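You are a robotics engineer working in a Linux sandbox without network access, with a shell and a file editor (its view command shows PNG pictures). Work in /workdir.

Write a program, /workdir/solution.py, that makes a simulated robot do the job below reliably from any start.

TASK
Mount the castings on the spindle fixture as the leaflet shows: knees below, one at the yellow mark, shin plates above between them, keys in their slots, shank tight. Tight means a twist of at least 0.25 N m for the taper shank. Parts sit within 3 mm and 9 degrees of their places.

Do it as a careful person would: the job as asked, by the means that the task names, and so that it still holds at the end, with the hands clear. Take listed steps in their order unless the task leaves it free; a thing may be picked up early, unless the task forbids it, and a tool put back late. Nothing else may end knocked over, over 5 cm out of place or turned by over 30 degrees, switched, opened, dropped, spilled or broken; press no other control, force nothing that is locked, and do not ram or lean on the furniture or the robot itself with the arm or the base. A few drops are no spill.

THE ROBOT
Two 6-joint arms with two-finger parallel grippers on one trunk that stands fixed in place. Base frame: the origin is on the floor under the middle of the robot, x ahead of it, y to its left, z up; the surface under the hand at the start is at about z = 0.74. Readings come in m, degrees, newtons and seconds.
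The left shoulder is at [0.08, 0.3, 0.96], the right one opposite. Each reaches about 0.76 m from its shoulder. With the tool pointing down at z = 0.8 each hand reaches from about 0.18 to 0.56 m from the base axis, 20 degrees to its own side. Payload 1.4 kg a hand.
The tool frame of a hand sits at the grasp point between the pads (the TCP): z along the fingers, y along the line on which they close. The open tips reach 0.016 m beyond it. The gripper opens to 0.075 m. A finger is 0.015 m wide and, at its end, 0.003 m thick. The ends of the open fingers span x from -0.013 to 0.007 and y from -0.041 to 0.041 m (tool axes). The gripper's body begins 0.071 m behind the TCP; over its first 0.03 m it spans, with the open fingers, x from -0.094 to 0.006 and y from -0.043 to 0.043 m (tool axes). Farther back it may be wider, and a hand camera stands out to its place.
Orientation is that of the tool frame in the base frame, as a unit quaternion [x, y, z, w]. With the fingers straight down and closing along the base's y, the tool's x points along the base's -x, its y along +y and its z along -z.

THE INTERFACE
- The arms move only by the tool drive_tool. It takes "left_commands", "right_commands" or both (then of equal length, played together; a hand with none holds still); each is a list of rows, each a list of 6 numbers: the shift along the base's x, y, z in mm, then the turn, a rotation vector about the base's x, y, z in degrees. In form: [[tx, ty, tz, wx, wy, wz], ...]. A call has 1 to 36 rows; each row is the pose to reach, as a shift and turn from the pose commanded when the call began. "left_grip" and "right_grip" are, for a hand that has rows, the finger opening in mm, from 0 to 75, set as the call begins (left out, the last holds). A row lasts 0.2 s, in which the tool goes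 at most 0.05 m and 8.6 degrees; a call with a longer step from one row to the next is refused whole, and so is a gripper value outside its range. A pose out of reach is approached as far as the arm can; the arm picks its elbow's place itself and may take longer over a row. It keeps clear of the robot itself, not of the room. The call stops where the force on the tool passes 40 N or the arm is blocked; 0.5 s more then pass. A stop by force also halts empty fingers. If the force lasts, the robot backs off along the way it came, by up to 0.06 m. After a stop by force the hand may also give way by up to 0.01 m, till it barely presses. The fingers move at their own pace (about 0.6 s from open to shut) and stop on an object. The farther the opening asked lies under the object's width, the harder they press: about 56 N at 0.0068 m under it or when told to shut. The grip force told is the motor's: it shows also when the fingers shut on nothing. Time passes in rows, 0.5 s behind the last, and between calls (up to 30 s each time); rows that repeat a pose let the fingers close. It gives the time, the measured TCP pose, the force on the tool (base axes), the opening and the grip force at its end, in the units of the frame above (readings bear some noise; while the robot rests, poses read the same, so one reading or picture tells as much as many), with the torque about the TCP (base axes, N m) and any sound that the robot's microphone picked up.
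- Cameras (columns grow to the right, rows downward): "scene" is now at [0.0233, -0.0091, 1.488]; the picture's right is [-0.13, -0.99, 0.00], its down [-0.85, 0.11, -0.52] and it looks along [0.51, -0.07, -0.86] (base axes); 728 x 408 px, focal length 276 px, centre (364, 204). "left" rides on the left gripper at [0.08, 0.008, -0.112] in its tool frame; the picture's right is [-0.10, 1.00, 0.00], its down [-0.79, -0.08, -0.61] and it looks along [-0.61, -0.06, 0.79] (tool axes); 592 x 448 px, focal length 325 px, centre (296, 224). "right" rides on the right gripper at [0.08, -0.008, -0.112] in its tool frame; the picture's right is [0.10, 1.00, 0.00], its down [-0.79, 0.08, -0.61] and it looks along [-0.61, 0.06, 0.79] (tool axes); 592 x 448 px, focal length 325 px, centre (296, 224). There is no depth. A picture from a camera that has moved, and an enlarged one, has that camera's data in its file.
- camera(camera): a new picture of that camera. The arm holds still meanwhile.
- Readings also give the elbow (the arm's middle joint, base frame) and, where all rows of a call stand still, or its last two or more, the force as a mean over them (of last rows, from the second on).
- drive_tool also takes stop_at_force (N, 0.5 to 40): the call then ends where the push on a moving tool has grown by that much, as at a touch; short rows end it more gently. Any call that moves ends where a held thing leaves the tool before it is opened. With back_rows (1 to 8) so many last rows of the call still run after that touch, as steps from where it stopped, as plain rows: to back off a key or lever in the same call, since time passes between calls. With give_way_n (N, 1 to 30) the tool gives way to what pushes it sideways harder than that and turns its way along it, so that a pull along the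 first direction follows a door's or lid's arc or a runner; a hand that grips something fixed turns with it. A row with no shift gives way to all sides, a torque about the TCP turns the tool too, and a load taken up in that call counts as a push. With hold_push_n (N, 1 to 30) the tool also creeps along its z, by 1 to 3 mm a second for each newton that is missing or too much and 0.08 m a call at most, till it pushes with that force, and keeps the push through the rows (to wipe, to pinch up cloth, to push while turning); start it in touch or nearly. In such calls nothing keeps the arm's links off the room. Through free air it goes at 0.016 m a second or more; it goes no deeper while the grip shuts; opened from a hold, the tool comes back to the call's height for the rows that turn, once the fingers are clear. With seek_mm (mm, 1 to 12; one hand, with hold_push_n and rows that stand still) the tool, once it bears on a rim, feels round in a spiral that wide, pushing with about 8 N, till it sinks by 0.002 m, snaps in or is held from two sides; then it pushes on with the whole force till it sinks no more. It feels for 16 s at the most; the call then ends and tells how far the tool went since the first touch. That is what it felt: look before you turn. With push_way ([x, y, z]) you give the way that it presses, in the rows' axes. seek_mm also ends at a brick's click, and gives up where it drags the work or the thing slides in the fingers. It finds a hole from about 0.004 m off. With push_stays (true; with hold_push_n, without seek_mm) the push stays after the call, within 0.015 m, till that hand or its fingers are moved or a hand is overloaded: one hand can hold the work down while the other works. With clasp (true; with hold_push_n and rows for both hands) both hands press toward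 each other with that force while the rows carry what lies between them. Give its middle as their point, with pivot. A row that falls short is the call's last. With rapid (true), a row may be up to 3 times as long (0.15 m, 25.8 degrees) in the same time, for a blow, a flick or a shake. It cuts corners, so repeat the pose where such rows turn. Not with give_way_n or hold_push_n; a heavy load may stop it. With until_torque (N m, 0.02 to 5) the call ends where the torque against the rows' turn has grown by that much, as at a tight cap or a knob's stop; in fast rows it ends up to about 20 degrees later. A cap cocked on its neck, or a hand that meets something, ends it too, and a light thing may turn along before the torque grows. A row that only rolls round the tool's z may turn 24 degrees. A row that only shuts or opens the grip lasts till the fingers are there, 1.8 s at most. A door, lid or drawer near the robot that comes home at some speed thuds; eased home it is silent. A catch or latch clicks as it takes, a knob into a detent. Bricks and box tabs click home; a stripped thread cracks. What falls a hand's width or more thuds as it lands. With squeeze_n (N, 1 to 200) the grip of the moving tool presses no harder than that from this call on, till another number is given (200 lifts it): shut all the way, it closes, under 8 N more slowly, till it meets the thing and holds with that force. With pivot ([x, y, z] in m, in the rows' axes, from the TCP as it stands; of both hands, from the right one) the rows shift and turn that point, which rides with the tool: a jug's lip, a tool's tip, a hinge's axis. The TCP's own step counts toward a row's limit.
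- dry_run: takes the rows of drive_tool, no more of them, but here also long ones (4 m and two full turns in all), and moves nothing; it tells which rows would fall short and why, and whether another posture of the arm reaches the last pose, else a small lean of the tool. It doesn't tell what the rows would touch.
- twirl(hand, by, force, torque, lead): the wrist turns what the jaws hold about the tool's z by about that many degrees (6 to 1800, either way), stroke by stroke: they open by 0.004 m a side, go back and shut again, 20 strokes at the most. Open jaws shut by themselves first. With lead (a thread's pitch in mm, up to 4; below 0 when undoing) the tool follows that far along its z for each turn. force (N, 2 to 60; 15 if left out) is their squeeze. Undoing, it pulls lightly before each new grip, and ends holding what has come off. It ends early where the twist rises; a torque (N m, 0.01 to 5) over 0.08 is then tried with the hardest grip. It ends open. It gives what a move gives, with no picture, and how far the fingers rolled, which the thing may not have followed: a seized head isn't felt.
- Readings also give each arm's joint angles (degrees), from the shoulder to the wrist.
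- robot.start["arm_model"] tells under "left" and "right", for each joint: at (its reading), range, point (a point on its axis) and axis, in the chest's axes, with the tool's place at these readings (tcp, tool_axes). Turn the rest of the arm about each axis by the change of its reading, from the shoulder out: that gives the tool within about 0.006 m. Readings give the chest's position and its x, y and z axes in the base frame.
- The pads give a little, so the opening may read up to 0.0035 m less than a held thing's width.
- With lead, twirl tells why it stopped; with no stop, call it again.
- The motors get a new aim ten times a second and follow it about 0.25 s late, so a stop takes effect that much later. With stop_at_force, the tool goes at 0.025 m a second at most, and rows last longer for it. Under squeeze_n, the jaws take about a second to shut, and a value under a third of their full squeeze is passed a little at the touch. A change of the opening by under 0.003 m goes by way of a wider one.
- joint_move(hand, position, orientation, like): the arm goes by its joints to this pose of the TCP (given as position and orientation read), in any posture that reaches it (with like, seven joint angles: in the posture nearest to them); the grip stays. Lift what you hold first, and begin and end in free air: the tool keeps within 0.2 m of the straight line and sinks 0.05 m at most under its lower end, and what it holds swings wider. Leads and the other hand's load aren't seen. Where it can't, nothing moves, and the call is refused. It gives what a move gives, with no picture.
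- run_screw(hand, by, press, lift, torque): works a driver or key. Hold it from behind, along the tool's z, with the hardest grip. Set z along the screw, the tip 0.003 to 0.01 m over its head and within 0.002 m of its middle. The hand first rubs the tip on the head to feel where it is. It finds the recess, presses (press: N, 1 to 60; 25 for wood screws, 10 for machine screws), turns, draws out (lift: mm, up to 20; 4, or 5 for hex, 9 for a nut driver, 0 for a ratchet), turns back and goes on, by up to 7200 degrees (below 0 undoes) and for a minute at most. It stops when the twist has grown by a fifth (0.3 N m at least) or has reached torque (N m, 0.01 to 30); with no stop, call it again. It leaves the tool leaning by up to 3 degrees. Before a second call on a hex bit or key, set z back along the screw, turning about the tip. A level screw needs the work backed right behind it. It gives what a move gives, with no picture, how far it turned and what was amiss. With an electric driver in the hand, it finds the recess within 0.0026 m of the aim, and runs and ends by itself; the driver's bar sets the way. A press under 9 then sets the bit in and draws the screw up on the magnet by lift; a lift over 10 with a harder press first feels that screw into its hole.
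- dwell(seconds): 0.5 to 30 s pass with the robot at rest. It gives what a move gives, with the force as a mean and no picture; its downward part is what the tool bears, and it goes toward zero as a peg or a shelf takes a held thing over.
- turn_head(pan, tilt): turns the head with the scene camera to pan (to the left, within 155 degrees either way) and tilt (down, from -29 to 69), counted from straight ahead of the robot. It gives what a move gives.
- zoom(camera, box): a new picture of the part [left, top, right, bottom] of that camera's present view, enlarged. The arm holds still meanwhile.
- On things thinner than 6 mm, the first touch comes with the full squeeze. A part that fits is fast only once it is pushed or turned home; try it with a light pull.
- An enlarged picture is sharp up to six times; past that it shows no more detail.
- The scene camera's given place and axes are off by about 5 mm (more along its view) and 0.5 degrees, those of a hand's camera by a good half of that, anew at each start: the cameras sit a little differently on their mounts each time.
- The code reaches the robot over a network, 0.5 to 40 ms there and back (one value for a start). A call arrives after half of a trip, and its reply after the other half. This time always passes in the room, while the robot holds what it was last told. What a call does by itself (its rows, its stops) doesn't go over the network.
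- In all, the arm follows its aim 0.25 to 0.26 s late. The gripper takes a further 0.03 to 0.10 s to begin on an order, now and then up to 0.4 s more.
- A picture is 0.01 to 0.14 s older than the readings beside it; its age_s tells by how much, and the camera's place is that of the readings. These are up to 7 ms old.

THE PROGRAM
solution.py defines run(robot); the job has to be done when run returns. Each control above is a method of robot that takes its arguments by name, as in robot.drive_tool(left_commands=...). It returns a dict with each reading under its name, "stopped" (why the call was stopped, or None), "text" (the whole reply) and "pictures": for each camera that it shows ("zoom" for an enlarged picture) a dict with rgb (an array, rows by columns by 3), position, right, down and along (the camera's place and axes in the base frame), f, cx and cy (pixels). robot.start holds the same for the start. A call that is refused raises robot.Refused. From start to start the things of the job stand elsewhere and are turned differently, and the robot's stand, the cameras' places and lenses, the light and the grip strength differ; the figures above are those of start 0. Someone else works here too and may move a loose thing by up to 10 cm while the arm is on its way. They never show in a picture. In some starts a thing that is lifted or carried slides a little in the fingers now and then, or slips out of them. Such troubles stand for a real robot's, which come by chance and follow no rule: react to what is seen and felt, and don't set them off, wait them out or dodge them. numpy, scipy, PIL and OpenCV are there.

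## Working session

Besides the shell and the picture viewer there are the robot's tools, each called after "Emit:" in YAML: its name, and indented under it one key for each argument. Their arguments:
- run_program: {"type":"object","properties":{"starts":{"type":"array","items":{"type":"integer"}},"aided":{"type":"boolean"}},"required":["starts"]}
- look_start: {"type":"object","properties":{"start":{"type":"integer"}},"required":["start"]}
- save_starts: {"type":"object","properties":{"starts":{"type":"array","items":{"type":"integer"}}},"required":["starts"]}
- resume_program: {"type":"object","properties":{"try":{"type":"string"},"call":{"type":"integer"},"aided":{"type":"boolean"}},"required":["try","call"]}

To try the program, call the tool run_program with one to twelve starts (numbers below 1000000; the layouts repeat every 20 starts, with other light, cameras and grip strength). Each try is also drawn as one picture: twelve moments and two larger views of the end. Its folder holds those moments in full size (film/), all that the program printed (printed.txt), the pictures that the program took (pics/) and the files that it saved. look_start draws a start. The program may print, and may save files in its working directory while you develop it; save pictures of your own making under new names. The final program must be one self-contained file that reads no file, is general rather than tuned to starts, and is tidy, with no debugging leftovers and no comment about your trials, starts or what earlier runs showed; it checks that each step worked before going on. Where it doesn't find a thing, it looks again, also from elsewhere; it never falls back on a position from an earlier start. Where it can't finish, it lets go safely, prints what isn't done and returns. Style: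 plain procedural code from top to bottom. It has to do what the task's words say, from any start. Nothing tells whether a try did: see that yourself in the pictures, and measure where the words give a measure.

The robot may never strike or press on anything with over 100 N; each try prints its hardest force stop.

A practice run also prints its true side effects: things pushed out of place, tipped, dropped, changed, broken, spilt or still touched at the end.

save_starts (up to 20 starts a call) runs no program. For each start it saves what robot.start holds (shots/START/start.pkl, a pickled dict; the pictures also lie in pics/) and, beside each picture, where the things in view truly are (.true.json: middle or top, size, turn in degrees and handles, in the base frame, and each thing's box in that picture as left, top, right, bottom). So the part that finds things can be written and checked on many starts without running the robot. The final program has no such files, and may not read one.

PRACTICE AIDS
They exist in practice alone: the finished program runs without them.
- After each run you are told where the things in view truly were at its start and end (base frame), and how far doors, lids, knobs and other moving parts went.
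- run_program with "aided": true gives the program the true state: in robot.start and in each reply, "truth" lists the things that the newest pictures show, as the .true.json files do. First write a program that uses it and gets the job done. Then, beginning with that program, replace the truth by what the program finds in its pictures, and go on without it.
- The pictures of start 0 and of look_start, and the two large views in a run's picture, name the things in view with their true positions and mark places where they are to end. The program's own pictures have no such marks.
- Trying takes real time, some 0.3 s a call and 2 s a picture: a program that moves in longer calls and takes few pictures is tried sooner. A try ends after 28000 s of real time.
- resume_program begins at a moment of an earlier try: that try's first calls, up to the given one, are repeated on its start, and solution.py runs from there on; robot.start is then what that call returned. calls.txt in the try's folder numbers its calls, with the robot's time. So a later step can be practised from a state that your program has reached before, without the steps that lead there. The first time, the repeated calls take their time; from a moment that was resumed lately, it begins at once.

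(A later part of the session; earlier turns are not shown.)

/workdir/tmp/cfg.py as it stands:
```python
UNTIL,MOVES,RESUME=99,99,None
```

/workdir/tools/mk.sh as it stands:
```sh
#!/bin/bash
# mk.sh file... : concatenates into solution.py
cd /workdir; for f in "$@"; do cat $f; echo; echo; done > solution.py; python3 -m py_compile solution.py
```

View /workdir/tmp/a.png

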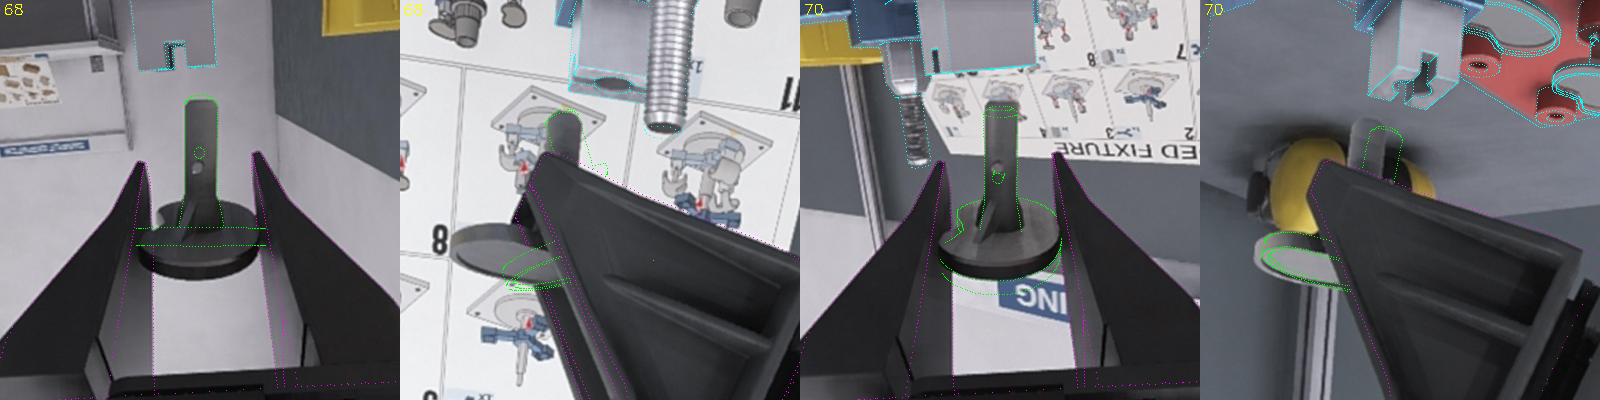

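```bash
cd /workdir; ls; wc -l src/*; cat tools/b.sh; cat tools/final.py
```

```text
__pycache__
exp
log.txt
pics
runs
shots
solution.py
src
start0
tmp
tools
    24 src/00_head.py
    65 src/10_geom.py
    85 src/20_kin.py
    51 src/30_mesh.py
   105 src/40_parts.py
    70 src/45_hand.py
   169 src/50_vision.py
   180 src/55_find.py
   240 src/60_plan.py
   216 src/65_arm.py
   281 src/70_look.py
   358 src/80_act.py
    86 src/85_screw.py
   131 src/90_main.py
  2061 total
#!/bin/bash
# b.sh UNTIL MOVES [rundir call] : dev build
cd /workdir; R=None; [ -n "$3" ] && R="('/workdir/runs/$3/state$4.pkl',$4)"
echo "UNTIL,MOVES,RESUME=$1,$2,$R" > tmp/cfg.py; rm -f STOP
tools/mk.sh src/*.py tmp/cfg.py exp/devrun.py $5
# builds the final solution.py: no logs
import glob,re,ast
out=[]
for f in sorted(glob.glob('/workdir/src/*.py')):
    L=[l for l in open(f).read().strip('\n').split('\n') if not re.match(r'\s*(if .*: )?log\(|\s*checkpoint\(|.*# dev$',l)]
    out.append('\n'.join(L))
s='\n\n\n'.join(out)+'\n'; ast.parse(s); assert 'log(' not in s.replace('np.log2(','')
open('/workdir/solution.py','w').write(s); print(len(s.split('\n')),'lines')
```

```bash
cd /workdir; cat src/80_act.py src/90_main.py
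```

```text
# ---------------------------------------------------------------- picking and placing

# How much a part that bears others may have shifted, and how far around it is sought.
PLAY = dict(deck=(spread(0.03, 0.03, 0.3, 1), 0), bush=(spread(0.7, 0.3, 0.3, 2), 0), tray=(spread(2, 0.3, 0.1, 1), 10))


def set_grip(robot, hand, opening, **options):
    drive(robot, hand, [ARMS[hand]["command"]], opening, **options)


def with_load(deck, leaving_out=None):
    """The deck and all that it bears."""
    places = [(part, apply(inv(deck["T"]), middle(part))) for part in apart_from(PARTS[0], leaving_out)]
    return [part for part, place in places if norm(place[:2]) < 80 and 0 < place[2] < 62]


def follow_decks(views, leaving_out):
    """A deck has some play on the hexagon: measures how each has turned. True if that is much."""
    turned = False
    for deck in filter(None, (STACK[step] for step in DECKS)):
        group = with_load(deck, leaving_out)
        D, share, _ = align(views, things(group), spread(0.01, 0.01, 0.01, 1.5), things(apart_from(*group)), deck["T"][:3, 3], (1.3, 0.6, 0.3))
        if abs(rotvec(D)[2]) > 0.3 * RAD: log("deck", share, rotvec(D)[2] / RAD, (rotvec(D @ deck["T"] @ inv(PARTS[0]["T"]))[2] / RAD + 30) % 60 - 30)
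        if share > 0.33:
            turned |= abs(rotvec(D)[2]) > 0.4 * RAD
            for part in group:
                part["T"] = D @ part["T"]
    return turned


def deck_turn(views, deck, leaving_out=None):
    """By how many degrees a deck stands off the middle of its play, against the fixture's plate in the same views."""
    plate, top = (align(views, things(group), spread(1, 1, 0.3, 1.5), things(apart_from(*group)), T[:3, 3], (1.3, 0.6, 0.3, 0.3))[0] @ T
                  for group, T in ((PARTS[:1], PARTS[0]["T"]), (with_load(deck, leaving_out), deck["T"])))
    log("NOTE deck yaw", (rotvec(top @ inv(plate))[2] / RAD + 30) % 60 - 30)
    return (rotvec(top @ inv(plate))[2] / RAD + 30) % 60 - 30


def look(robot, hands, point, leaving_out=None, size=200):
    """Views of the point from the hands' cameras, set right on the parts around it. A free hand's view counts only if these show in it."""
    views = [snap(robot, hand, point, size) for hand in hands]
    near_stack = norm(point[:2] - PARTS[0]["T"][:2, 3]) < 90
    landmarks = [part for part in apart_from(leaving_out) if part.get("mounted") or not near_stack]
    for _ in range(3):
        useful = [take_bearings(view, hand, landmarks) or ARMS[hand]["part"] for view, hand in zip(views, hands)]
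        if not (near_stack and follow_decks(views, leaving_out)):
            break
    return list(itertools.compress(views, useful)) or views


def close_on(robot, grip, T, back):
    """Brings the open fingers to T and shuts them. If they miss the part, they go back the way they came."""
    hand = grip["hand"]
    glide(robot, hand, [shifted(T, 35 * back), T], 10)
    settle(robot, hand, T, 1.7, 4)
    log("pick off", difference(tool(hand), T)[:3])
    if norm(difference(tool(hand), T)[:3]) < 5:
        set_grip(robot, hand, 0)
        log("width", ARMS[hand]["opening"], grip["width"], difference(tool(hand), T)[:3])
        if max(grip["width"] - 5, 1.2) < ARMS[hand]["opening"] < grip["width"] + 3:
            return True
        set_grip(robot, hand, grip["opening"])
    glide(robot, hand, [shifted(T, 45 * back)], 10)
    return False


def way_out(hand, T):
    """Tool poses that lift the held part by 45 mm; a fallen one goes sideways out from under whatever hangs over it."""
    arm = ARMS[hand]
    tree = obstacles(apart_from(arm["part"]))
    points = apply(T, np.r_[hand_points(arm["opening"]), apply(arm["hold"], thinned(SHAPES[arm["part"]["kind"]]["skin"], 4))])

    def cost(via):
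        path = np.r_[np.linspace(0 * via, via, 5)[1:], np.linspace(via, (*via[:2], 45), 8)[1:]]
        gaps = tree.query(points + path[:, None], distance_upper_bound=3)[0]
        return np.maximum(3 - gaps, 0).sum(1) @ norm(np.diff(path, axis=0, prepend=0)) + 5 * norm(via[:2])

    via = 22 * Z
    if has_fallen(arm["part"]["T"]) and cost(via) > 40:
        via = min((grid(45, 9)[:, None] + np.outer((4, 11, 22), Z)).reshape(-1, 3), key=cost)
    if via[:2].any(): log("NOTE way out", via, cost(via), cost(22 * Z))
    return [shifted(T, via), shifted(T, (*via[:2], 45))]


def tray_share(view, tray):
    """The share of the tray's edges that the view shows about where it stood."""
    others = things(apart_from(tray))
    D = search(reduced(view, level_for(view, middle(tray), 1.3)), things([tray]), 12, others + view["hands"], level=True)[0]
    return align([view], moved(D, things([tray])), spread(3, 2, 0.5, 2), others, scales=(1.3, 1.3, 0.6))[1]


def lift(robot, hand, T, before):
    """Lifts the part that is held at T. If a casting jams in its cup so that the tray comes along, both are set down again."""
    arm, part, seat = ARMS[hand], ARMS[hand]["part"], ARMS[hand]["part"]["origin"]
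    glide(robot, hand, way_out(hand, T), 8)
    log("lifted", part["kind"], difference(tool(hand), shifted(T, 45 * Z))[:3], arm["trim"] / (1, 1, 1, RAD, RAD, RAD))
    for tray in PARTS:
        if tray["kind"] == "tray" and arm["part"] and norm(apply(tray["T"], CUPS) - seat[:3, 3]).min() < 8:
            shares = [tray_share(view, tray) for view in (before, snap(robot, hand, seat[:3, 3], 240))]
            log("NOTE tray" if min(shares) < 0.5 else "tray", *shares)
            if shares[0] > 0.55 and shares[1] < 0.4:
                work_in(robot, dict(part=part, placer=hand, seat=seat, site=dict(support=None, rims=[CUP_DEPTH])))
                release(robot, hand)
                part["lost"] = tray["lost"] = True


def pick(robot, part, grip):
    """Grasps the part and lifts it, unless it is on the spindle or mounted already."""
    hand, arm = grip["hand"], ARMS[grip["hand"]]
    grasp = inv(part["T"]) @ grip["T"] @ grip["G"]
    back = ways_back(part["T"] @ grasp, grip["slant"])
    hover = shifted(part["T"] @ grasp, 45 * back)
    make_way(robot, hand, hover, [part["T"] @ grasp])
    if not travel(robot, hand, hover, grip["opening"]):
        return False
    trim(hand, hover, 0.5)
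    views = look(robot, [hand], middle(part))
    seen = measure(views, part, spread(4, 0.5, 0.5, 0.01 if part["kind"] in ROUND else 8), 8)
    T = part["T"] @ grasp
    if leeway(hand, T) < -2.5 or clearances(hand, T[None], grip["opening"], obstacles(apart_from(part)))[1].min() < 3:
        log("NOTE beyond reach", leeway(hand, T))
        return False
    if not (seen and close_on(robot, grip, T, back)):
        part["lost"] = not on_spindle(part)
        return False
    arm.update(part=part, hold=inv(grip["G"]), width=arm["opening"])
    part["origin"] = T @ arm["hold"]
    if not (on_spindle(part) or part.get("mounted")):
        lift(robot, hand, T, views[0])
    return arm["part"] is part


def hand_over(robot, part, grip):
    """Passes the part to the other hand in the air."""
    taker, giver, T = grip["hand"], other(grip["hand"]), grip["T"] @ grip["G"]
    park(robot, taker)
    if not (travel(robot, giver, grip["T"] @ inv(ARMS[giver]["hold"])) and travel(robot, taker, T @ pose(-110 * Z), grip["opening"])):
        return False
    for distance in (50, 30):
        glide(robot, taker, [T @ pose(-distance * Z)], 12)
        settle(robot, taker, T @ pose(-distance * Z), 2.5, 1)
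        if not (ARMS[giver]["part"] and meet(robot, giver)):
            return False
        T = part["T"] @ grip["G"]
    if not close_on(robot, grip, T, -T[:3, 2]):
        return False
    release(robot, giver, -60 * tool(giver)[:3, 2])
    ARMS[taker].update(part=part, hold=inv(grip["G"]), width=ARMS[taker]["opening"])
    glide(robot, taker, [T @ pose(-40 * Z)], 12)
    return ARMS[taker]["part"] is part


def measure_hold(views, hand):
    """Measures how the part has shifted and swung between the fingers. A single view can't tell a wide swing of a bush."""
    arm, T = ARMS[hand], tool(hand) @ pose(8 * Z)
    doubt = block_diag(T[:3, :3], T[:3, :3]) @ np.diag([3, 1, 3, 1.5 * RAD, 6 * RAD, 1.5 * RAD])
    swings = [T @ turn(Y, a) @ inv(T) for a in (12, -12, 24, -24, 36, -36, 50, -50) if len(views) > 1 or arm["part"]["kind"] != "bush"]
    seen = measure(views, arm["part"], doubt, 6, T[:3, 3], swings)
    arm["hold"] = inv(tool(hand)) @ arm["part"]["T"]
    return seen


def meet(robot, giver):
    """Both hands look at the part that one of them holds, and the other takes its bearings from it."""
    part = ARMS[giver]["part"]
    own, facing = (snap(robot, hand, middle(part), 150) for hand in (giver, other(giver)))
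    measure_hold([own], giver)
    ARMS[other(giver)]["doubt"][REST, REST] += spread(2.5, 2.5, 0.5, 0.5) ** 2
    take_bearings(facing, other(giver), [part])
    return measure_hold([own, facing], giver)


def spiral(T, centre, radius, degrees):
    """Poses that spiral out from T and back, while they twist to and fro about the centre."""
    return [about(centre, np.sin(a / 8) ** 0.7 * np.r_[radius * np.cos(a), radius * np.sin(a), 0, 0, 0, degrees * RAD * np.sin(a / 2)]) @ T
            for a in np.linspace(1, 8 * np.pi - 1e-6, 24)]


def seated(move, height=0):
    """The tool pose that holds the part so high above its seat."""
    support = move["site"]["support"]
    return shifted((support["T"] if support else np.eye(4)) @ move["seat"] @ inv(ARMS[move["placer"]]["hold"]), height * Z)


def off_seat(move):
    """How far the held part is from its seat."""
    hold = ARMS[move["placer"]]["hold"]
    return difference(tool(move["placer"]) @ hold, seated(move) @ hold)


def line_up(robot, move):
    """Measures how the part sits in the fingers, and where its site is. False if it can't go in as it is held."""
    hand, part, support = move["placer"], move["part"], move["site"]["support"]
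    views = look(robot, HANDS if support else [hand], part["T"][:3, 3], part)
    if support and support is not PARTS[0] and not measure(views, support, *PLAY[support["kind"]], support["T"][:3, 3]):
        support["lost"] = True
        return False
    seen = measure_hold(views, hand)
    log("off", off_seat(move) / (1, 1, 1, RAD, RAD, RAD), ARMS[hand]["trim"] / (1, 1, 1, RAD, RAD, RAD))
    if norm(rotvec(ARMS[hand]["hold"] @ move["grips"][-1]["G"])) < 8 * RAD:
        return seen
    tools = np.array([seated(move, 2), seated(move, move["site"]["rims"][0] + 5)])
    gaps = clearances(hand, tools, ARMS[hand]["width"] + 8, obstacles(apart_from(part)))
    log("NOTE swung", rotvec(ARMS[hand]["hold"] @ move["grips"][-1]["G"]) / RAD, np.min(gaps), leeway(hand, tools).min())
    return seen and np.min(gaps) > 2 and leeway(hand, tools).min() > -3


def work_in(robot, move):
    """Lowers the part into its site, in short steps past each rim. Where it bears, it is pressed lightly and worked about."""
    hand, arm, rims = move["placer"], ARMS[move["placer"]], move["site"]["rims"]
    stalls, stride, height = 0, 8, off_seat(move)[2]
    while arm["part"] and stalls < 3 and height > 1.8 + 0.6 * stalls:
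        rim = max([0, *(rim for rim in rims if rim < height + 5)])
        goal = max(min(rim - 4, height - 6), height - stride, -2.5)
        glide(robot, hand, [seated(move, goal)], 2 + (height - goal) / 8)
        log("down", goal, off_seat(move) / (1, 1, 1, RAD, RAD, RAD))
        stride = min(2 * stride, 26)
        if off_seat(move)[2] > max(goal + 3, 1.8):
            poses = spiral(seated(move, off_seat(move)[2] - 1), move["part"]["T"][:3, 3], 2.5 + stalls, 3 + 3 * stalls)
            glide(robot, hand, poses, 2 + stalls, press=2.5 + stalls / 2)
            log("eased", off_seat(move) / (1, 1, 1, RAD, RAD, RAD))
            stride = 7
        stalls = stalls + 1 if off_seat(move)[2] > height - 2.5 else 0
        height = min(height, off_seat(move)[2])
    return height < 3.2


def release(robot, hand, away=40 * Z):
    """Lets go where the hand is, and draws it away."""
    T = tool(hand)
    glide(robot, hand, [T], 4)
    ARMS[hand]["part"] = None
    glide(robot, hand, [T], 4, min(ARMS[hand]["opening"] + 14, 75))
    glide(robot, hand, [shifted(T, away)], 10)


def insert(robot, move):
    """Lines the held part up with its site by sight, and lets it in."""
    hand, arm, depth = move["placer"], ARMS[move["placer"]], move["site"]["rims"][0]
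    for _ in range(4):
        if off_seat(move)[2] > depth - 4:
            glide(robot, hand, [seated(move, depth + 10)], 8)
            settle(robot, hand, seated(move, depth + 10), 2.5, 1)
        if not (arm["part"] and line_up(robot, move)):
            return False
        if off_seat(move)[2] > depth - 4 and depth:
            glide(robot, hand, [seated(move, depth + 3)], 4)
            settle(robot, hand, seated(move, depth + 3), 1.2, 2)
            log("settled", off_seat(move) / (1, 1, 1, RAD, RAD, RAD))
        if work_in(robot, move):
            return True
    return False


def centre_deck(robot, move):
    """With the casting that it holds in its bush, the hand turns the deck to the middle of its play on the hexagon."""
    hand, part, deck, push = move["placer"], move["part"], move["site"]["deck"], 0
    for _ in range(5):
        off = deck_turn(look(robot, HANDS, apply(PARTS[0]["T"], 85 * Z), part, 260), deck, part)
        if abs(off) < 0.9 or not ARMS[hand]["part"]:
            break
        push = np.clip((push if push * off < 0 else -np.sign(off)) - off, -6, 6)
        glide(robot, hand, [about(deck["T"][:3, 3], np.r_[0, 0, 0, 0, 0, push * RAD]) @ seated(move, 1)], 2)
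    if push:
        glide(robot, hand, [seated(move)], 2)


def sits(robot, part, site, wanted, views):
    """Measures where the part has come to rest; True if it is down at the wanted pose. If it seems not to be, it is looked at from more sides."""
    guesses = [part["T"] @ inv(wanted), *(pose(rim * Z) for rim in site["rims"] if rim > 0)]
    turns = slice(3, 5 if part["kind"] in ROUND else 6)
    for closer in (False, True):
        part["T"] = wanted
        views = close_views(robot, middle(part), 200) if closer else views
        seen = measure(views, part, spread(1, 1.5, 1.5, 4), 5, guesses=guesses)
        if seen and part["kind"] == "bush":
            part["T"] = way_round(views, part, 30)
        part["lost"], off = not seen and "dropped", difference(part["T"], wanted)
        log("PLACED", part["kind"], off[:3], off[3:] / RAD)
        if seen and norm(off[:2]) < 0.7 * site["play"] and -6 < off[2] < 2.7 and norm(off[turns]) < site["play"] * RAD:
            if site["support"] is PARTS[0]:
                part["T"] = changed(site["T"], off * (0, 0, part["kind"] == "shank", 0, 0, 1))
            return True
    return False


def watch_site(robot, move):
    """Sends the free hand to watch the site."""
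    hand, site = move["placer"], move["site"]
    points = apply(move["end"], grid(10, 10)) + (site["rims"][0] + 3) * Z
    around = things(apart_from(move["part"])) + gripper_things(seated(move, site["rims"][0] + 5), ARMS[hand]["width"])
    own_side = unit(move["end"][:3, 3] - (seated(move) @ ARMS[hand]["mount"])[:3, 3])
    watch(robot, other(hand), np.r_[points, points + 15 * Z], around, [seated(move, up) for up in (0, 60, site["rise"] + 20)], [own_side])


def place(robot, move):
    """Brings the held part to its site and lets go of it there. If it doesn't go in at all, the hand keeps it."""
    hand, part, site, arm = move["placer"], move["part"], move["site"], ARMS[move["placer"]]
    move["seat"] = inv(site["support"]["T"]) @ move["end"] if site["support"] else move["end"]
    if not (on_spindle(part) and site["support"] is PARTS[0]):
        make_way(robot, hand, seated(move, site["rise"]), [seated(move)])
        if not travel(robot, hand, seated(move, site["rise"])):
            return False
        trim(hand, seated(move, site["rise"]), 0.7)
    if site["support"]:
        watch_site(robot, move)
    if insert(robot, move):
        if "deck" in site and sum(bool(each) for each, kind in zip(STACK, ORDER) if kind == part["kind"]) == 2:
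            centre_deck(robot, move)
    elif arm["part"]:
        if not site["support"]:
            arm["hold"] = inv(move["grips"][-1]["G"])
            work_in(robot, move)
        elif off_seat(move)[2] > site["rims"][0] - 4:
            glide(robot, hand, [shifted(tool(hand), 25 * Z)], 8)
            return False
    if arm["part"] and part["kind"] == "shank" and site["support"]:
        start_thread(robot, hand)
    release(robot, hand)
    wanted = seated(move) @ arm["hold"]
    return sits(robot, part, site, wanted, look(robot, HANDS if site["support"] else [hand], apply(wanted, SHAPES[part["kind"]]["middle"]), part))


def put_aside(robot, hand, upright, tried=np.eye(4)):
    """Sets the held part down, rather not where that was just tried: upright at a stop, or else on the table as it is held, or where it was picked."""
    arm, part = ARMS[hand], ARMS[hand]["part"]
    tree, grip = obstacles(apart_from(part)), dict(G=inv(arm["hold"]), width=arm["width"])
    turns = [(turn(Z, a) @ turn(Y, lean) @ arm["hold"])[:3, :3] for a in range(-90, 91, 30) for lean in (180, 160, 140)]
    lying = [resting(part["kind"], R, spot, []) for spot in free_places(part, tree) for R in turns]
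    sites = stops(part, tree) if upright else [on_table(T) for T in (*lying, part["origin"])]
    ends = [(site, site["T"] @ S) for site in sites for S in symmetries(part["kind"])[:None if upright else 1]]
    tools = np.array([T @ grip["G"] for _, T in ends]).reshape(-1, 4, 4)
    costs = stroke_costs(hand, tools, np.full(len(tools), opening_for(arm["width"])), 45, tree)
    costs += [6 * (norm(T[:3, 3] - tried[:3, 3]) < 20) for _, T in ends]
    costs[-1:] += 10 * (not upright)
    log("NOTE aside", upright, costs.min(initial=99))
    if np.isfinite(costs).any():
        site, end = ends[costs.argmin()]
        place(robot, dict(part=part, placer=hand, site=site, end=end, grips=[grip]))


def carry_out(robot, move):
    """One move: a part is picked, passed from hand to hand if need be, and placed."""
    part, (first, *later) = move["part"], move["grips"]
    done = pick(robot, part, first) and all(hand_over(robot, part, grip) for grip in later) and place(robot, move)
    for hand, upright in itertools.product(HANDS, (True, False)):
        if ARMS[hand]["part"]:
            put_aside(robot, hand, upright, move["end"])
    return done


def recentre(robot, move):
    """Takes hold of a mounted casting once more, to centre its deck."""
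    move["seat"] = inv(move["site"]["support"]["T"]) @ move["end"]
    if pick(robot, move["part"], move["grips"][0]):
        watch_site(robot, move)
        centre_deck(robot, move)
        release(robot, move["placer"])
# ---------------------------------------------------------------- the job

SPINDLE_TOP, HEXAGON_TOP = 192.2, 160


def site_for(step):
    """Where the part of this step of the leaflet goes. The far pockets of a deck are filled first."""
    kind, fixture, upper = ORDER[step], PARTS[0], step >= DECKS[1]
    if kind == "bush":
        pockets = [turn(Z, a) @ turn(Z, 180, (POCKET_RADIUS, 0, 3.8)) for a in (0, 120, 240)]
        pockets.sort(key=lambda T: -(site_for(DECKS[upper])["T"] @ T)[0, 3])
        return site_on(STACK[DECKS[upper]], pockets[step - DECKS[upper] - 1], [13.7], 35)
    if kind in CASTINGS:
        bush = STACK[step - 3]
        outward = bush["T"][:3, 0] @ (bush["T"][:3, 3] - fixture["T"][:3, 3]) > 0
        return site_on(bush, turn(Z, 180 * outward, (0, 0, 11.2)), [22.8, 6], 45) | dict(deck=STACK[DECKS[upper]])
    z = dict(deck=118 if upper else 28, spacer=53, collar=143, flange=165, shank=184.8)[kind]
    return site_on(fixture, turn(Z, 0 if upper else 60, z * Z), [SPINDLE_TOP - z, HEXAGON_TOP - z], SPINDLE_TOP + 20 - z)


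def inspect(robot):
    """Both hands look the stack over. A casting or a bare bush that has left its place counts as loose again.

    One that doesn't show at all may just be hidden by a part that is still missing."""
    centre, hiding = apply(PARTS[0]["T"], 100 * Z), any(missing(kind) for kind in ORDER)
    for hand in HANDS:
        watch(robot, hand, centre + np.r_[grid(80, 80), [-70 * Z, 70 * Z]], [], sides=[X])
    views = look(robot, HANDS, centre, size=260)
    for step, part in reversed(list(enumerate(STACK))):
        if part:
            part["lost"] = False
            if part["kind"] in CASTINGS or part["kind"] == "bush" and not STACK[step + 3]:
                site = site_for(step)
                if sits(robot, part, site, site["T"], views) or hiding and part["lost"]:
                    part["lost"] = False
                else:
                    part["mounted"], STACK[step] = False, None
    return views


def review(robot):
    """Looks the stack over, and centres a full deck anew if it has been turned."""
    views = inspect(robot)
    for step in DECKS * 2:
        if all(STACK[:step + 7]) and abs(deck_turn(views, STACK[step])) > 1.3:
            moves = filter(None, [next_move(STACK[k], [site_for(k)], True) for k in range(step + 4, step + 7)])
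            move = min(moves, key=lambda move: move["cost"], default=None)
            log("NOTE recentre", step, move and move["cost"])
            if move and move["cost"] < 5:
                recentre(robot, move)
                views = inspect(robot)


def mount_next(robot):
    """Brings the next part to its site, by way of stops if need be. Whatever is in doubt is looked for again. False if it gives up."""
    step, dead_ends = STACK.index(None), 0
    kind = ORDER[step]
    stale = COUNT[kind] > 2 and kind != ORDER[step - 1]
    SHUNNED.clear()
    for attempt in range(14):
        checkpoint(robot)
        if attempt == 5:
            for hand in HANDS:
                calibrate(robot, hand)
        lost = {part.get("lost") for part in PARTS if not part.get("mounted")}
        if stale or any(lost):
            find_missing(robot, survey(robot, doubted=kind if "dropped" in lost or len(SHUNNED) > 1 or dead_ends else None))
        if "dropped" in lost or any(part.get("lost") for part in PARTS):
            inspect(robot)
        if STACK.index(None) < step:
            return True
        site = site_for(step)
        move = best_move(kind, site)
        stale = move is None
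        if move is None:
            log("NOTE no move", kind)
            dead_ends += 1
            for part in PARTS:
                part["lost"] = part["kind"] == kind and not part.get("mounted")
        else:
            log("MOVE", step, kind, ">".join(g["hand"][0] for g in move["grips"]), "goal" if move["site"] is site else "stop", move["cost"], move["grips"][0]["width"], middle(move["part"]), "tilt", np.arccos(-(move["end"] @ move["grips"][-1]["G"])[2, 2]) / RAD)
            if not carry_out(robot, move):
                log("NOTE failed")
                SHUNNED.extend((grip["hand"], grip["G"]) for grip in move["grips"])
            elif move["site"] is site:
                move["part"]["mounted"], STACK[step] = True, move["part"]
                return True
        if dead_ends > 2 or len(SHUNNED) > 8 or any(ARMS[hand]["part"] for hand in HANDS):
            break
    return False


def assemble(robot):
    """Mounts part after part, and looks the stack over whenever a deck has been filled."""
    for _ in range(2 * len(ORDER)):
        if all(STACK) or not mount_next(robot):
            return
        if any(all(STACK[:step + 7]) and not STACK[step + 7] for step in DECKS):
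            review(robot)


def prepare(robot):
    for hand in HANDS:
        start_arm(robot, hand)
    view = find_fixture(robot)
    if view:
        survey(robot, view)
        for hand in HANDS:
            calibrate(robot, hand)
        find_missing(robot, view)
    return view is not None


def run(robot):
    cv2.setNumThreads(1)
    if not prepare(robot):
        print("Nothing is done: the fixture wasn't found.")
        return
    assemble(robot)
    tight = all(STACK) and tighten(robot)
    if tight:
        review(robot)
        assemble(robot)
    for hand in HANDS:
        if ARMS[hand]["part"]:
            put_aside(robot, hand, False)
        park(robot, hand)
    if not all(STACK):
        print("Not mounted:", ", ".join(kind for kind, part in zip(ORDER, STACK) if not part))
    if not tight:
        print("Not done: the shank isn't tight.")
```

```bash
cd /workdir; cat src/70_look.py; cat exp/devrun.py; cat tools/s.sh tools/l.sh
```

```text
# ---------------------------------------------------------------- looking

def camera_pose(picture):
    axes = np.array([picture["right"], picture["down"], picture["along"]]).T
    return pose(np.array(picture["position"]) * 1000, Rotation.from_matrix(axes).as_matrix())


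def view_of(picture, T, hands=()):
    return dict(rgb=picture["rgb"], f=picture["f"], centre=np.array([picture["cx"], picture["cy"]]) - 0.5, T=T, hands=list(hands), levels={})


def start_arm(robot, hand):
    """Sets up a hand's state; the fingers in its own picture tell how its camera is mounted."""
    T, picture = reading(robot.start, hand), robot.start["pictures"][hand]
    view, opening = view_of(picture, inv(T) @ camera_pose(picture)), robot.start[hand + "_grip_width"] * 1000
    fingers, upper, fits = gripper_things(np.eye(4), opening)[:2], dict(view, rgb=view["rgb"][:330], levels={}), []
    for depth in (-10, -5, 0, 5, 10):
        D = pose(depth * view["T"][:3, 2])
        D = search(reduced(upper, 1), moved(D, fingers), 12)[0] @ D
        E, share, _ = align([upper], moved(D, fingers), spread(4, 4, 0.05, 0.05), scales=(1.2, 0.6, 0.3, 0.3))
        fits.append((share, E @ D))
    share, D = max(fits, key=lambda fit: fit[0])
    log("mount", hand, share, D[:3, 3])
    ARMS[hand] = dict(read=T, command=T, aim=T, sent=inverse(hand, T), trim=np.zeros(6), lead=np.zeros(6), play=np.zeros(6),
                      opening=opening, part=None, lens=view, mount=inv(D) @ view["T"])
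    forget_errors(hand)


def aim(view, hand):
    view.update(T=tool(hand) @ ARMS[hand]["mount"], hands=[thing for each in HANDS for thing in gripper_things(tool(each), ARMS[each]["opening"])])
    return view


def snap(robot, hand, point, size):
    """A picture from a hand's camera that spans so many mm round the point."""
    lens = aim(ARMS[hand]["lens"], hand)
    frame = np.array(lens["rgb"].shape[1::-1])
    half = frame / 2 * np.clip(lens["f"] * size / norm(point - lens["T"][:3, 3]) / frame[1], 1 / 6, 0.999)
    centre = np.clip(project(lens, point), half, frame - half)
    return aim(view_of(robot.zoom(camera=hand, box=np.r_[centre - half, centre + half].tolist())["pictures"]["zoom"], None), hand)


def take_bearings(view, hand, landmarks, rough=False):
    """Learns the arm's errors from where the landmarks show in its camera's view (a Kalman step). False if they don't show.

    If they fit poorly and none of them can have been moved, it trusts less what it has learnt so far, and seeks them more widely."""
    arm, A = ARMS[hand], error_effect(hand)
    shapes, others = things(landmarks), things(apart_from(*landmarks))
    points = outline(view, shapes, others + view["hands"], 1000)[0]
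    if len(points) < 40:
        return True
    centre, plenty = np.median(points, 0), len(points) > 400
    least, best, shown = 0.34 if plenty else 0.45, None, False
    A[:3] += np.cross(A[3:].T, centre - tool(hand)[:3, 3]).T
    for distrust in (0, 0.003, 0.1) if plenty and all(part.get("mounted") for part in landmarks) else (0,):
        doubt = arm["doubt"] + distrust * np.diag(ERROR_SPREAD ** 2)
        S = A @ doubt @ A.T
        reach = 3 * np.sqrt(np.trace(S[:3, :3]))
        D = search(reduced(view, level_for(view, centre, 1.3)), shapes, reach, others + view["hands"])[0] if reach > 9 else np.eye(4)
        first = np.linalg.solve(np.linalg.cholesky(S), S[:, :3] @ np.linalg.solve(S[:3, :3], D[:3, 3]))
        scales = (4, 2.6, 1.3, 1.3, 0.6, 0.3)[0 if rough else 1 if distrust else 3:]
        D, share, firm = align([view], shapes, np.linalg.cholesky(S), others, centre, scales, first)
        log("bearings", hand, share, apply(D, centre) - centre, rotvec(D) / RAD, "reach", reach, len(points))
        shown |= share > 0.3
        if share > max(least, 0.43 if distrust else 0):
            least, best = share + 0.04, (doubt, S, np.r_[apply(D, centre) - centre, rotvec(D)], firm)
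        if share > 0.46:
            break
    if best:
        doubt, S, change, firm = best
        firm = np.linalg.solve(np.eye(6) + firm @ (S + spread(0.2, 0.2, 0.1, 0.1) ** 2), firm) * (not rough)
        arm["error"] = arm["error"] - doubt @ A.T @ np.linalg.solve(S, change)
        arm["doubt"] = doubt - doubt @ A.T @ (firm + firm.T) / 2 @ A @ doubt
        aim(view, hand)
        if arm["part"]:
            arm["part"]["T"] = tool(hand) @ arm["hold"]
    return shown


def measure(views, part, doubt, reach=0, centre=None, guesses=()):
    """Corrects a part's pose from the views; False if they don't show it there.

    Unless it fits amply well, the guesses at how it may have moved are tried too."""
    others, least, fits = things(apart_from(part)), SEEN[part["kind"]], []
    for guess in (np.eye(4), *guesses):
        shapes = moved(guess, things([part]))
        shifts = [search(reduced(view, level_for(view, middle(part), 0.8)), shapes, reach, others + view["hands"])[0] for view in views if reach]
        for D in [np.eye(4)] + [D for D in shifts if norm(D[:3, 3]) > 2]:
            E, share, _ = align(views, moved(D, shapes), doubt, others, centre, (1.2, 0.6, 0.3, 0.3))
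            fits.append((share, E @ D @ guess))
        share, D = max(fits, key=lambda fit: fit[0])
        if share > least + 0.12:
            break
    log("measure", part["kind"], share, apply(D, middle(part)) - middle(part), rotvec(D) / RAD, views=views, part=part, D=D)
    if share > least:
        part["T"] = D @ part["T"]
    return share > least


def looking_pose(point, way, slope, distance):
    """The tool pose in which its camera looks past the fingers at the point, in that direction and so steeply down."""
    T = turn(Z, way) @ turn(Y, 105 + slope)
    return shifted(T, point - distance * rot(Z * way * RAD) @ rot(Y * slope * RAD) @ X - apply(T, (80, 0, -112)))


def watch(robot, hand, points, others, keep_off=(), sides=(), distances=(330, 400, 470)):
    """Puts a hand where its camera sees the points past the other things, and not along the given directions.

    It keeps off the other arm, also in the given poses of that arm's tool."""
    centre, now = points.mean(0), tool(hand)
    tools = np.array([now] + [looking_pose(centre, *each) for each in itertools.product(range(-120, 121, 10), (20, 30, 40, 52), distances)])
    tree = obstacles(PARTS, *(arm_points(other(hand), T) for T in (tool(other(hand)), *keep_off)))
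    costs = 2 * shortfall(leeway(hand, tools), 3, 15)
    k = np.flatnonzero(np.isfinite(costs))
    costs[k] += 3 * shortfall(np.minimum(*clearances(hand, tools[k], 75, tree, 80)), 42, 80)
    for k in np.flatnonzero(np.isfinite(costs)):
        lens = dict(ARMS[hand]["lens"], T=tools[k] @ ARMS[hand]["mount"])
        ray = centre - lens["T"][:3, 3]
        lost = hidden(lens["T"][:3, 3], points - 14 * unit(ray), others + gripper_things(tools[k], 75)) | ~inside(lens, project(lens, points), 25)
        costs[k] += 6 * lost.mean() + norm(ray) / 200 + norm(tools[k, :3, 3] - now[:3, 3]) / 1000 + 0.4 * (k > 0)
        costs[k] += max([4 * (unit(ray) @ side) ** (2 * len(sides) ** 2) for side in sides], default=0)
    log("watch", hand, costs.min(), costs[0])
    for k in costs.argsort()[:min(np.isfinite(costs).sum(), 30)]:
        if k == 0:
            return
        if arms_gap(hand, route(hand, tools[k], 75)).min() > min(35, arms_gap(hand, now) - 3):
            travel(robot, hand, tools[k], 75)
            return
    park(robot, hand)


def park(robot, hand):
    """Swings a hand aside, out of the head camera's view of the table."""
    T = turn(Z, -72 * SIDE[hand], (170, -620 * SIDE[hand], 1000)) @ turn(Y, 160)
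    if norm(difference(T, tool(hand))[:3]) > 40:
        travel(robot, hand, T)


def make_way(robot, hand, T, further=()):
    """Sends the other hand aside if it is in this one's way to T, or of its further poses."""
    if arms_gap(hand, np.array([T, *further])).min() < 40 or arms_gap(hand, route(hand, T)).min() < 35:
        park(robot, other(hand))


def overview(robot):
    """An enlarged view of the whole table from the head, with the hands aside."""
    for hand in HANDS:
        park(robot, hand)
    picture = robot.start["pictures"]["scene"]
    frame = np.array(picture["rgb"].shape[1::-1])
    size = frame * picture["f"] / 1200
    corners = [frame / 2 + size * (i, j) for j in (-1, 0) for i in (-1.5, -0.5, 0.5)]
    tiles = [robot.zoom(camera="scene", box=np.r_[corner, corner + size].tolist())["pictures"]["zoom"] for corner in corners]
    view = stitched([view_of(tile, camera_pose(tile)) for tile in tiles])
    return view | (PARTS[0]["head"] if PARTS else regions(reduced(view, 1)))


def find_fixture(robot):
    """Finds the fixture and its yellow mark. As it stands level on the table, it tells how the head camera truly sits."""
    for pan, tilt in ((0, 58), (0, 54), (12, 60), (-12, 60)):
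        robot.turn_head(pan=pan, tilt=tilt)
        view = overview(robot)
        for fixture in find(view, "fixture", 1, []):
            seen = align([view], things([fixture]), spread(5, 8, 0.7, 1), scales=(1.3, 0.7, 0.7))[0] @ fixture["T"]
            level = turn(Z, np.arctan2(seen[1, 0], seen[0, 0]) / RAD, on_level(view, project(view, seen[None, :3, 3]), TABLE)[0])
            view["T"] = level @ inv(seen) @ view["T"]
            PARTS.append(dict(kind="fixture", T=level, mounted=True, head={key: view[key] for key in ("T", "table", "foreign")}))
            CLUTTER.append(clutter(view))
            return view
    return None


def missing(kind):
    return COUNT[kind] - sum(part["kind"] == kind for part in PARTS)


def survey(robot, view=None, doubted=None):
    """Checks the loose parts from the head camera, and finds those that stand elsewhere now, except of a doubted kind."""
    view = view or overview(robot)
    PARTS[:] = [part for part in PARTS if part.get("mounted") or not part.get("lost")]
    for part in [part for part in PARTS if not part.get("mounted")]:
        others = apart_from(part)
        if hidden(view["T"][:3, 3], outline(view, things([part]), (), 200)[0], things(others)).mean() < 0.5:
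            if align([view], things([part]), spread(2, 0.3, 0.2, 3), things(others), scales=(1.3, 0.7, 0.7))[1] < SEEN[part["kind"]]:
                PARTS[:] = others
    for kind in COUNT:
        PARTS.extend(find(view, kind, missing(kind) * (kind != doubted), PARTS))
    log("survey", [(kind, missing(kind)) for kind in COUNT if missing(kind)], views=[view])
    return view


def wide_view(robot, hand, spot, sides=()):
    """A hand's view of the surroundings of a spot, from another side than those given."""
    park(robot, other(hand))
    watch(robot, hand, grid(25, 25) + spot, things(PARTS), (), sides, (260, 320, 400))
    view = snap(robot, hand, spot, 450)
    take_bearings(view, hand, PARTS)
    return view


def close_views(robot, spot, size):
    """Views of a spot from three sides, by the nearer hand; of the whole stack by both."""
    near, views = HANDS[int(spot[1] < 0)], []
    for hand in (near, near, other(near) if norm(spot[:2] - PARTS[0]["T"][:2, 3]) < 5 else near):
        wide_view(robot, hand, spot, [unit(spot - view["T"][:3, 3]) for view in views])
        views.append(snap(robot, hand, spot, size))
    return views


def hiding_places(robot, view, kind):
    """Where a missing part may be: at what the overview leaves unexplained, on the stack, or behind it."""
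    places, stack = spots(view, kind, PARTS)[:8], apply(PARTS[0]["T"], (75 if STACK[0] and not STACK[DECKS[1]] else 130) * Z)
    yield from places[:1] + [stack] * any(STACK)
    if places:
        fits = matches([view], kind, places, PARTS, attitudes(kind, False) + attitudes(kind, True))
        yield from [np.r_[middle(fit)[:2], places[0][2]] for k, fit in enumerate(fits)
                    if all(norm(middle(fit) - middle(better)) > 30 for better in fits[:k])][:2]
    behind = PARTS[0]["T"][:3, 3] + (70, 0, 20)
    for hand in HANDS:
        seen = spots(wide_view(robot, hand, behind, [X]), kind, PARTS)
        yield from [spot for spot in seen if norm(spot - behind) < 150 and norm(np.concatenate(CLUTTER) - spot).min() > 25][:2]
    yield from places[1:5] + [stack]


def way_round(views, part, lead=0):
    """The part's pose, or one that is half a turn from it and looks much alike, if that explains more edges by the given lead."""
    shape, others, fits = SHAPES[part["kind"]], things(apart_from(part)), []
    for axis, bonus in ((0 * Z, lead), (Z if part["kind"] in CASTINGS else X, 0)):
        T = part["T"] @ about(shape["middle"] * Z, np.r_[0, 0, 0, np.pi * axis])
        D, share, _ = align(views, [(shape, T)], spread(1.5, 1.5, 2, 2), others, scales=(1.2, 0.6, 0.3, 0.3))
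        edges = sum(len(outline(view, [(shape, D @ T)], others + view["hands"], 3000)[0]) for view in views)
        fits.append(((share - 0.35) * edges + bonus, D @ T))
    log("NOTE way round" if fits[1][0] > fits[0][0] - lead else "way round", part["kind"], *[fit[0] for fit in fits])
    return max(fits, key=lambda fit: fit[0])[1]


def hunt(robot, view, kind):
    """Looks closely at place after place for a missing part, standing or fallen, until it shows clearly. Failing that, a fair fit will do."""
    visited, best = [], dict(score=SEEN[kind] + 0.04)
    for spot in hiding_places(robot, view, kind):
        if all(norm(spot - before) > 20 for before in visited):
            visited.append(spot)
            views = close_views(robot, spot, 2 * SHAPES[kind]["radius"] + (170 if spot[2] > TABLE + ALOFT else 90))
            part = max((matches(views, kind, [spot], PARTS, attitudes(kind, fallen))[0] for fallen in (False, True)), key=lambda fit: fit["score"])
            part["T"] = way_round(views, part)
            log("NOTE hunt", kind, spot, part["score"], middle(part), part["T"][2, 2], views=views)
            if part["score"] > best["score"] and measure(views, part, spread(2, 2, 3, 3)):
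                best = part
            if best["score"] > (0.45 if kind == "knee" else 0.52):
                break
    if "T" in best:
        PARTS.append(best)
    return "T" in best


def find_missing(robot, view):
    for kind in COUNT:
        while missing(kind) and kind != "tray" and hunt(robot, view, kind):
            pass


def calibrate(robot, hand):
    """Looks at the fixture from a few sides to learn the arm's errors. It begins anew if the views don't agree."""
    centre, fixed = PARTS[0]["T"][:3, 3] + 40 * Z, [part for part in PARTS if part.get("mounted")]
    bearing = np.arctan2(*(centre - ROOT[hand])[1::-1]) / RAD
    park(robot, other(hand))
    for aside in (0, 6, -6):
        forget_errors(hand)
        corrections = []
        for way, steepest in ((45, 50), (0, 50), (20, 35)):
            tools = np.array([looking_pose(centre, bearing + aside + SIDE[hand] * way, slope, 380) for slope in range(steepest, 24, -5)])
            travel(robot, hand, tools[leeway(hand, tools).clip(max=12).argmax()], 75)
            view, before = snap(robot, hand, centre, 400), tool(hand)
            shown = take_bearings(view, hand, fixed, rough=True) and take_bearings(view, hand, PARTS)
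            corrections.append(norm(difference(tool(hand), before)[:3]) if shown else np.inf)
        log("NOTE calibrate" if max(corrections[1:]) > 8 else "calibrate", hand, *corrections)
        if max(corrections[1:]) < 12:
            break
    park(robot, hand)


# development wrapper: logs, checkpoints, resume
import pickle, time as _time, traceback, os
np.set_printoptions(precision=1,suppress=True,linewidth=170)
class Halt(Exception): pass
class Rec:
    def __init__(s,robot,n):
        s.r=robot; s.start=robot.start; s.Refused=robot.Refused; s.f=open('log.pkl','wb'); s.n=n; s.t=robot.start.get('time_s',0); s.put('start',{},robot.start,0); s.last=robot.start; s.truth=None
    def put(s,name,kw,out,dt):
        o=dict(out); o['pictures']={k:{a:b for a,b in v.items() if a!='rgb'} for k,v in out.get('pictures',{}).items()}
        pickle.dump((s.n,name,kw,o,dt),s.f); s.f.flush()
    def __getattr__(s,name):
        def call(**kw):
            t=_time.time(); s.n+=1; out=getattr(s.r,name)(**kw); s.put(name,kw,out,_time.time()-t); s.t=out.get('time_s',s.t)
            if 'left_position' in out: s.last=out
            if out.get('truth'): s.truth=out['truth']
            if out['stopped'] or 'out of reach' in out['text'] or 'ound' in out['text']: log('!!',name,str(out['stopped'])[:80],[l for l in out['text'].split('\n') if not l.startswith(('left','right','chest','time','head','stop'))])
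            return out
        return call
_R=[None]; _LOG=open('log.txt','w'); _N=[0]
def _draw(v,th,others,crop,size=300):
    P,W=outline(v,th,others,1500); px=project(v,P); im=np.clip(v['rgb'][:,:,::-1],0,255).astype('u1')
    if crop is not None:
        q=project(v,crop); c=(q.min(0)+q.max(0))/2; h=(q.max(0)-q.min(0)).max()/2*1.6; s=size/2/h
        im=cv2.warpAffine(im,np.array([[s,0,size/2-s*c[0]],[0,s,size/2-s*c[1]]]),(size,size),flags=cv2.INTER_CUBIC); px=(px-c)*s+size/2
    im=im.copy()
    for u,w in px.round().astype(int):
        if 0<=w<im.shape[0] and 0<=u<im.shape[1]: im[w,u]=(0,255,0)
    return im
def log(*a,views=None,part=None,D=np.eye(4)):
    tag=''
    if views:
        _N[0]+=1; tag=' #%d'%_N[0]
        pickle.dump(dict(views=[dict(v,rgb=cv2.imencode('.jpg',np.clip(v['rgb'],0,255).astype('u1'),[1,97])[1],levels={},hands=[([k for k,s in enumerate((*FINGERS,PALM,CAMERA)) if s is h[0]][0],h[1]) for h in v['hands']]) for v in views],
            parts=[dict(kind=p['kind'],T=p['T'],mounted=p.get('mounted')) for p in PARTS],part=[k for k,p in enumerate(PARTS) if p is part],D=D),open('v%d.pkl'%_N[0],'wb'))
    line=' '.join(str(round(float(x),2)) if isinstance(x,(float,np.floating)) else ' '.join(str(x).split()) for x in a)
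    print(_R[0].n,'%.0f'%_R[0].t,line+tag,file=_LOG,flush=True)
def checkpoint(robot):
    for h in HANDS: ARMS[h]['lens']['levels']={}
    pickle.dump((PARTS,CLUTTER,ARMS,STACK,robot.start),open('state%d.pkl'%robot.n,'wb')); log('checkpoint')
    _N.append(0)
    if robot.n>1250 or sum(map(bool,STACK))>=UNTIL or len(_N)>MOVES+1 or os.path.exists('/workdir/STOP'): raise Halt
_run,_prepare=run,prepare
def prepare(robot):
    if not RESUME: return _prepare(robot)
    P,C,A,S,robot.start=pickle.load(open(RESUME[0],'rb')); PARTS[:]=P; CLUTTER[:]=C; ARMS.update(A); STACK[:len(S)]=S
    for k in DECKS:
        if STACK[k]: c=STACK[k]['T']@symmetries('deck'); STACK[k]['T']=c[nearest(c,site_for(k)['T'])]
    return True
def run(robot):
    _R[0]=Rec(robot,RESUME[1] if RESUME else 0); t=_time.time()
    try: _run(_R[0])
    except Halt: pass
    except Exception: log(traceback.format_exc()); print(traceback.format_exc()[-900:])
    log('END',sum(map(bool,STACK)),'real',_time.time()-t,'cpu',_time.process_time()); print('stack',sum(map(bool,STACK)))
#!/bin/bash
# s.sh run: only the remarkable lines
for d in /workdir/runs/$1*; do echo -n "== $(basename $d)"
awk '$3=="MOVE"{printf "\n%s M%s %s %s %s %s;",$1,$4,$5,$6,$7,$8; next}
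$3=="PLACED"{printf " P"; next} $3=="eased"{printf " e"; next} $3=="down"{printf "d"; next} $3=="settled"{printf " "; next}
$4=="deck" && $5=="yaw"{printf " y%.1f",$6; next} $3=="height"{printf " %.1f",$4; next} $3=="survey" && $4=="[]"{next} $4=="twist"{printf " T%s",$5; next} /torque grew/{next}
($3=="bearings" && $5<0.4 && $5>0)||($3=="travel" && ($NF>0.7 || $(NF-1)>0.4))||($3=="measure" && $5<0.42){printf " [%s %s %s %s %s %s]",$1,$3,$4,$5,$(NF-1),$NF; next}
$3=="watch" && $5=="inf"{printf " [%s nowatch]",$1; next}
$3=="!!"||$3=="survey"||$3=="END"||$3=="NOTE"||!($1 ~ /^[0-9]+$/){printf " {%s}",substr($0,1,130)}' $d/log.txt | sed 's/ P P P P P P/ 6P/; s/ P P P P/ P 3P/' | grep -vE "; *d+( ed*)? P$"; done
#!/bin/bash
# l.sh run [from] [to]: short log
f=$(ls -d /workdir/runs/$1*|head -1)/log.txt
awk -v a=${2:-0} -v b=${3:-99999} '!($1 ~ /^[0-9]+$/) || ($1>=a && $1<=b)' $f | awk '!($3=="bearings" && $5>0.42) && !($3=="travel" && $NF<0.5) && $3!="checkpoint"' | cut -d' ' -f1,3- | sed 's/\[ /[/g; s/\. /  /g; s/  */ /g' | cut -c1-200
```

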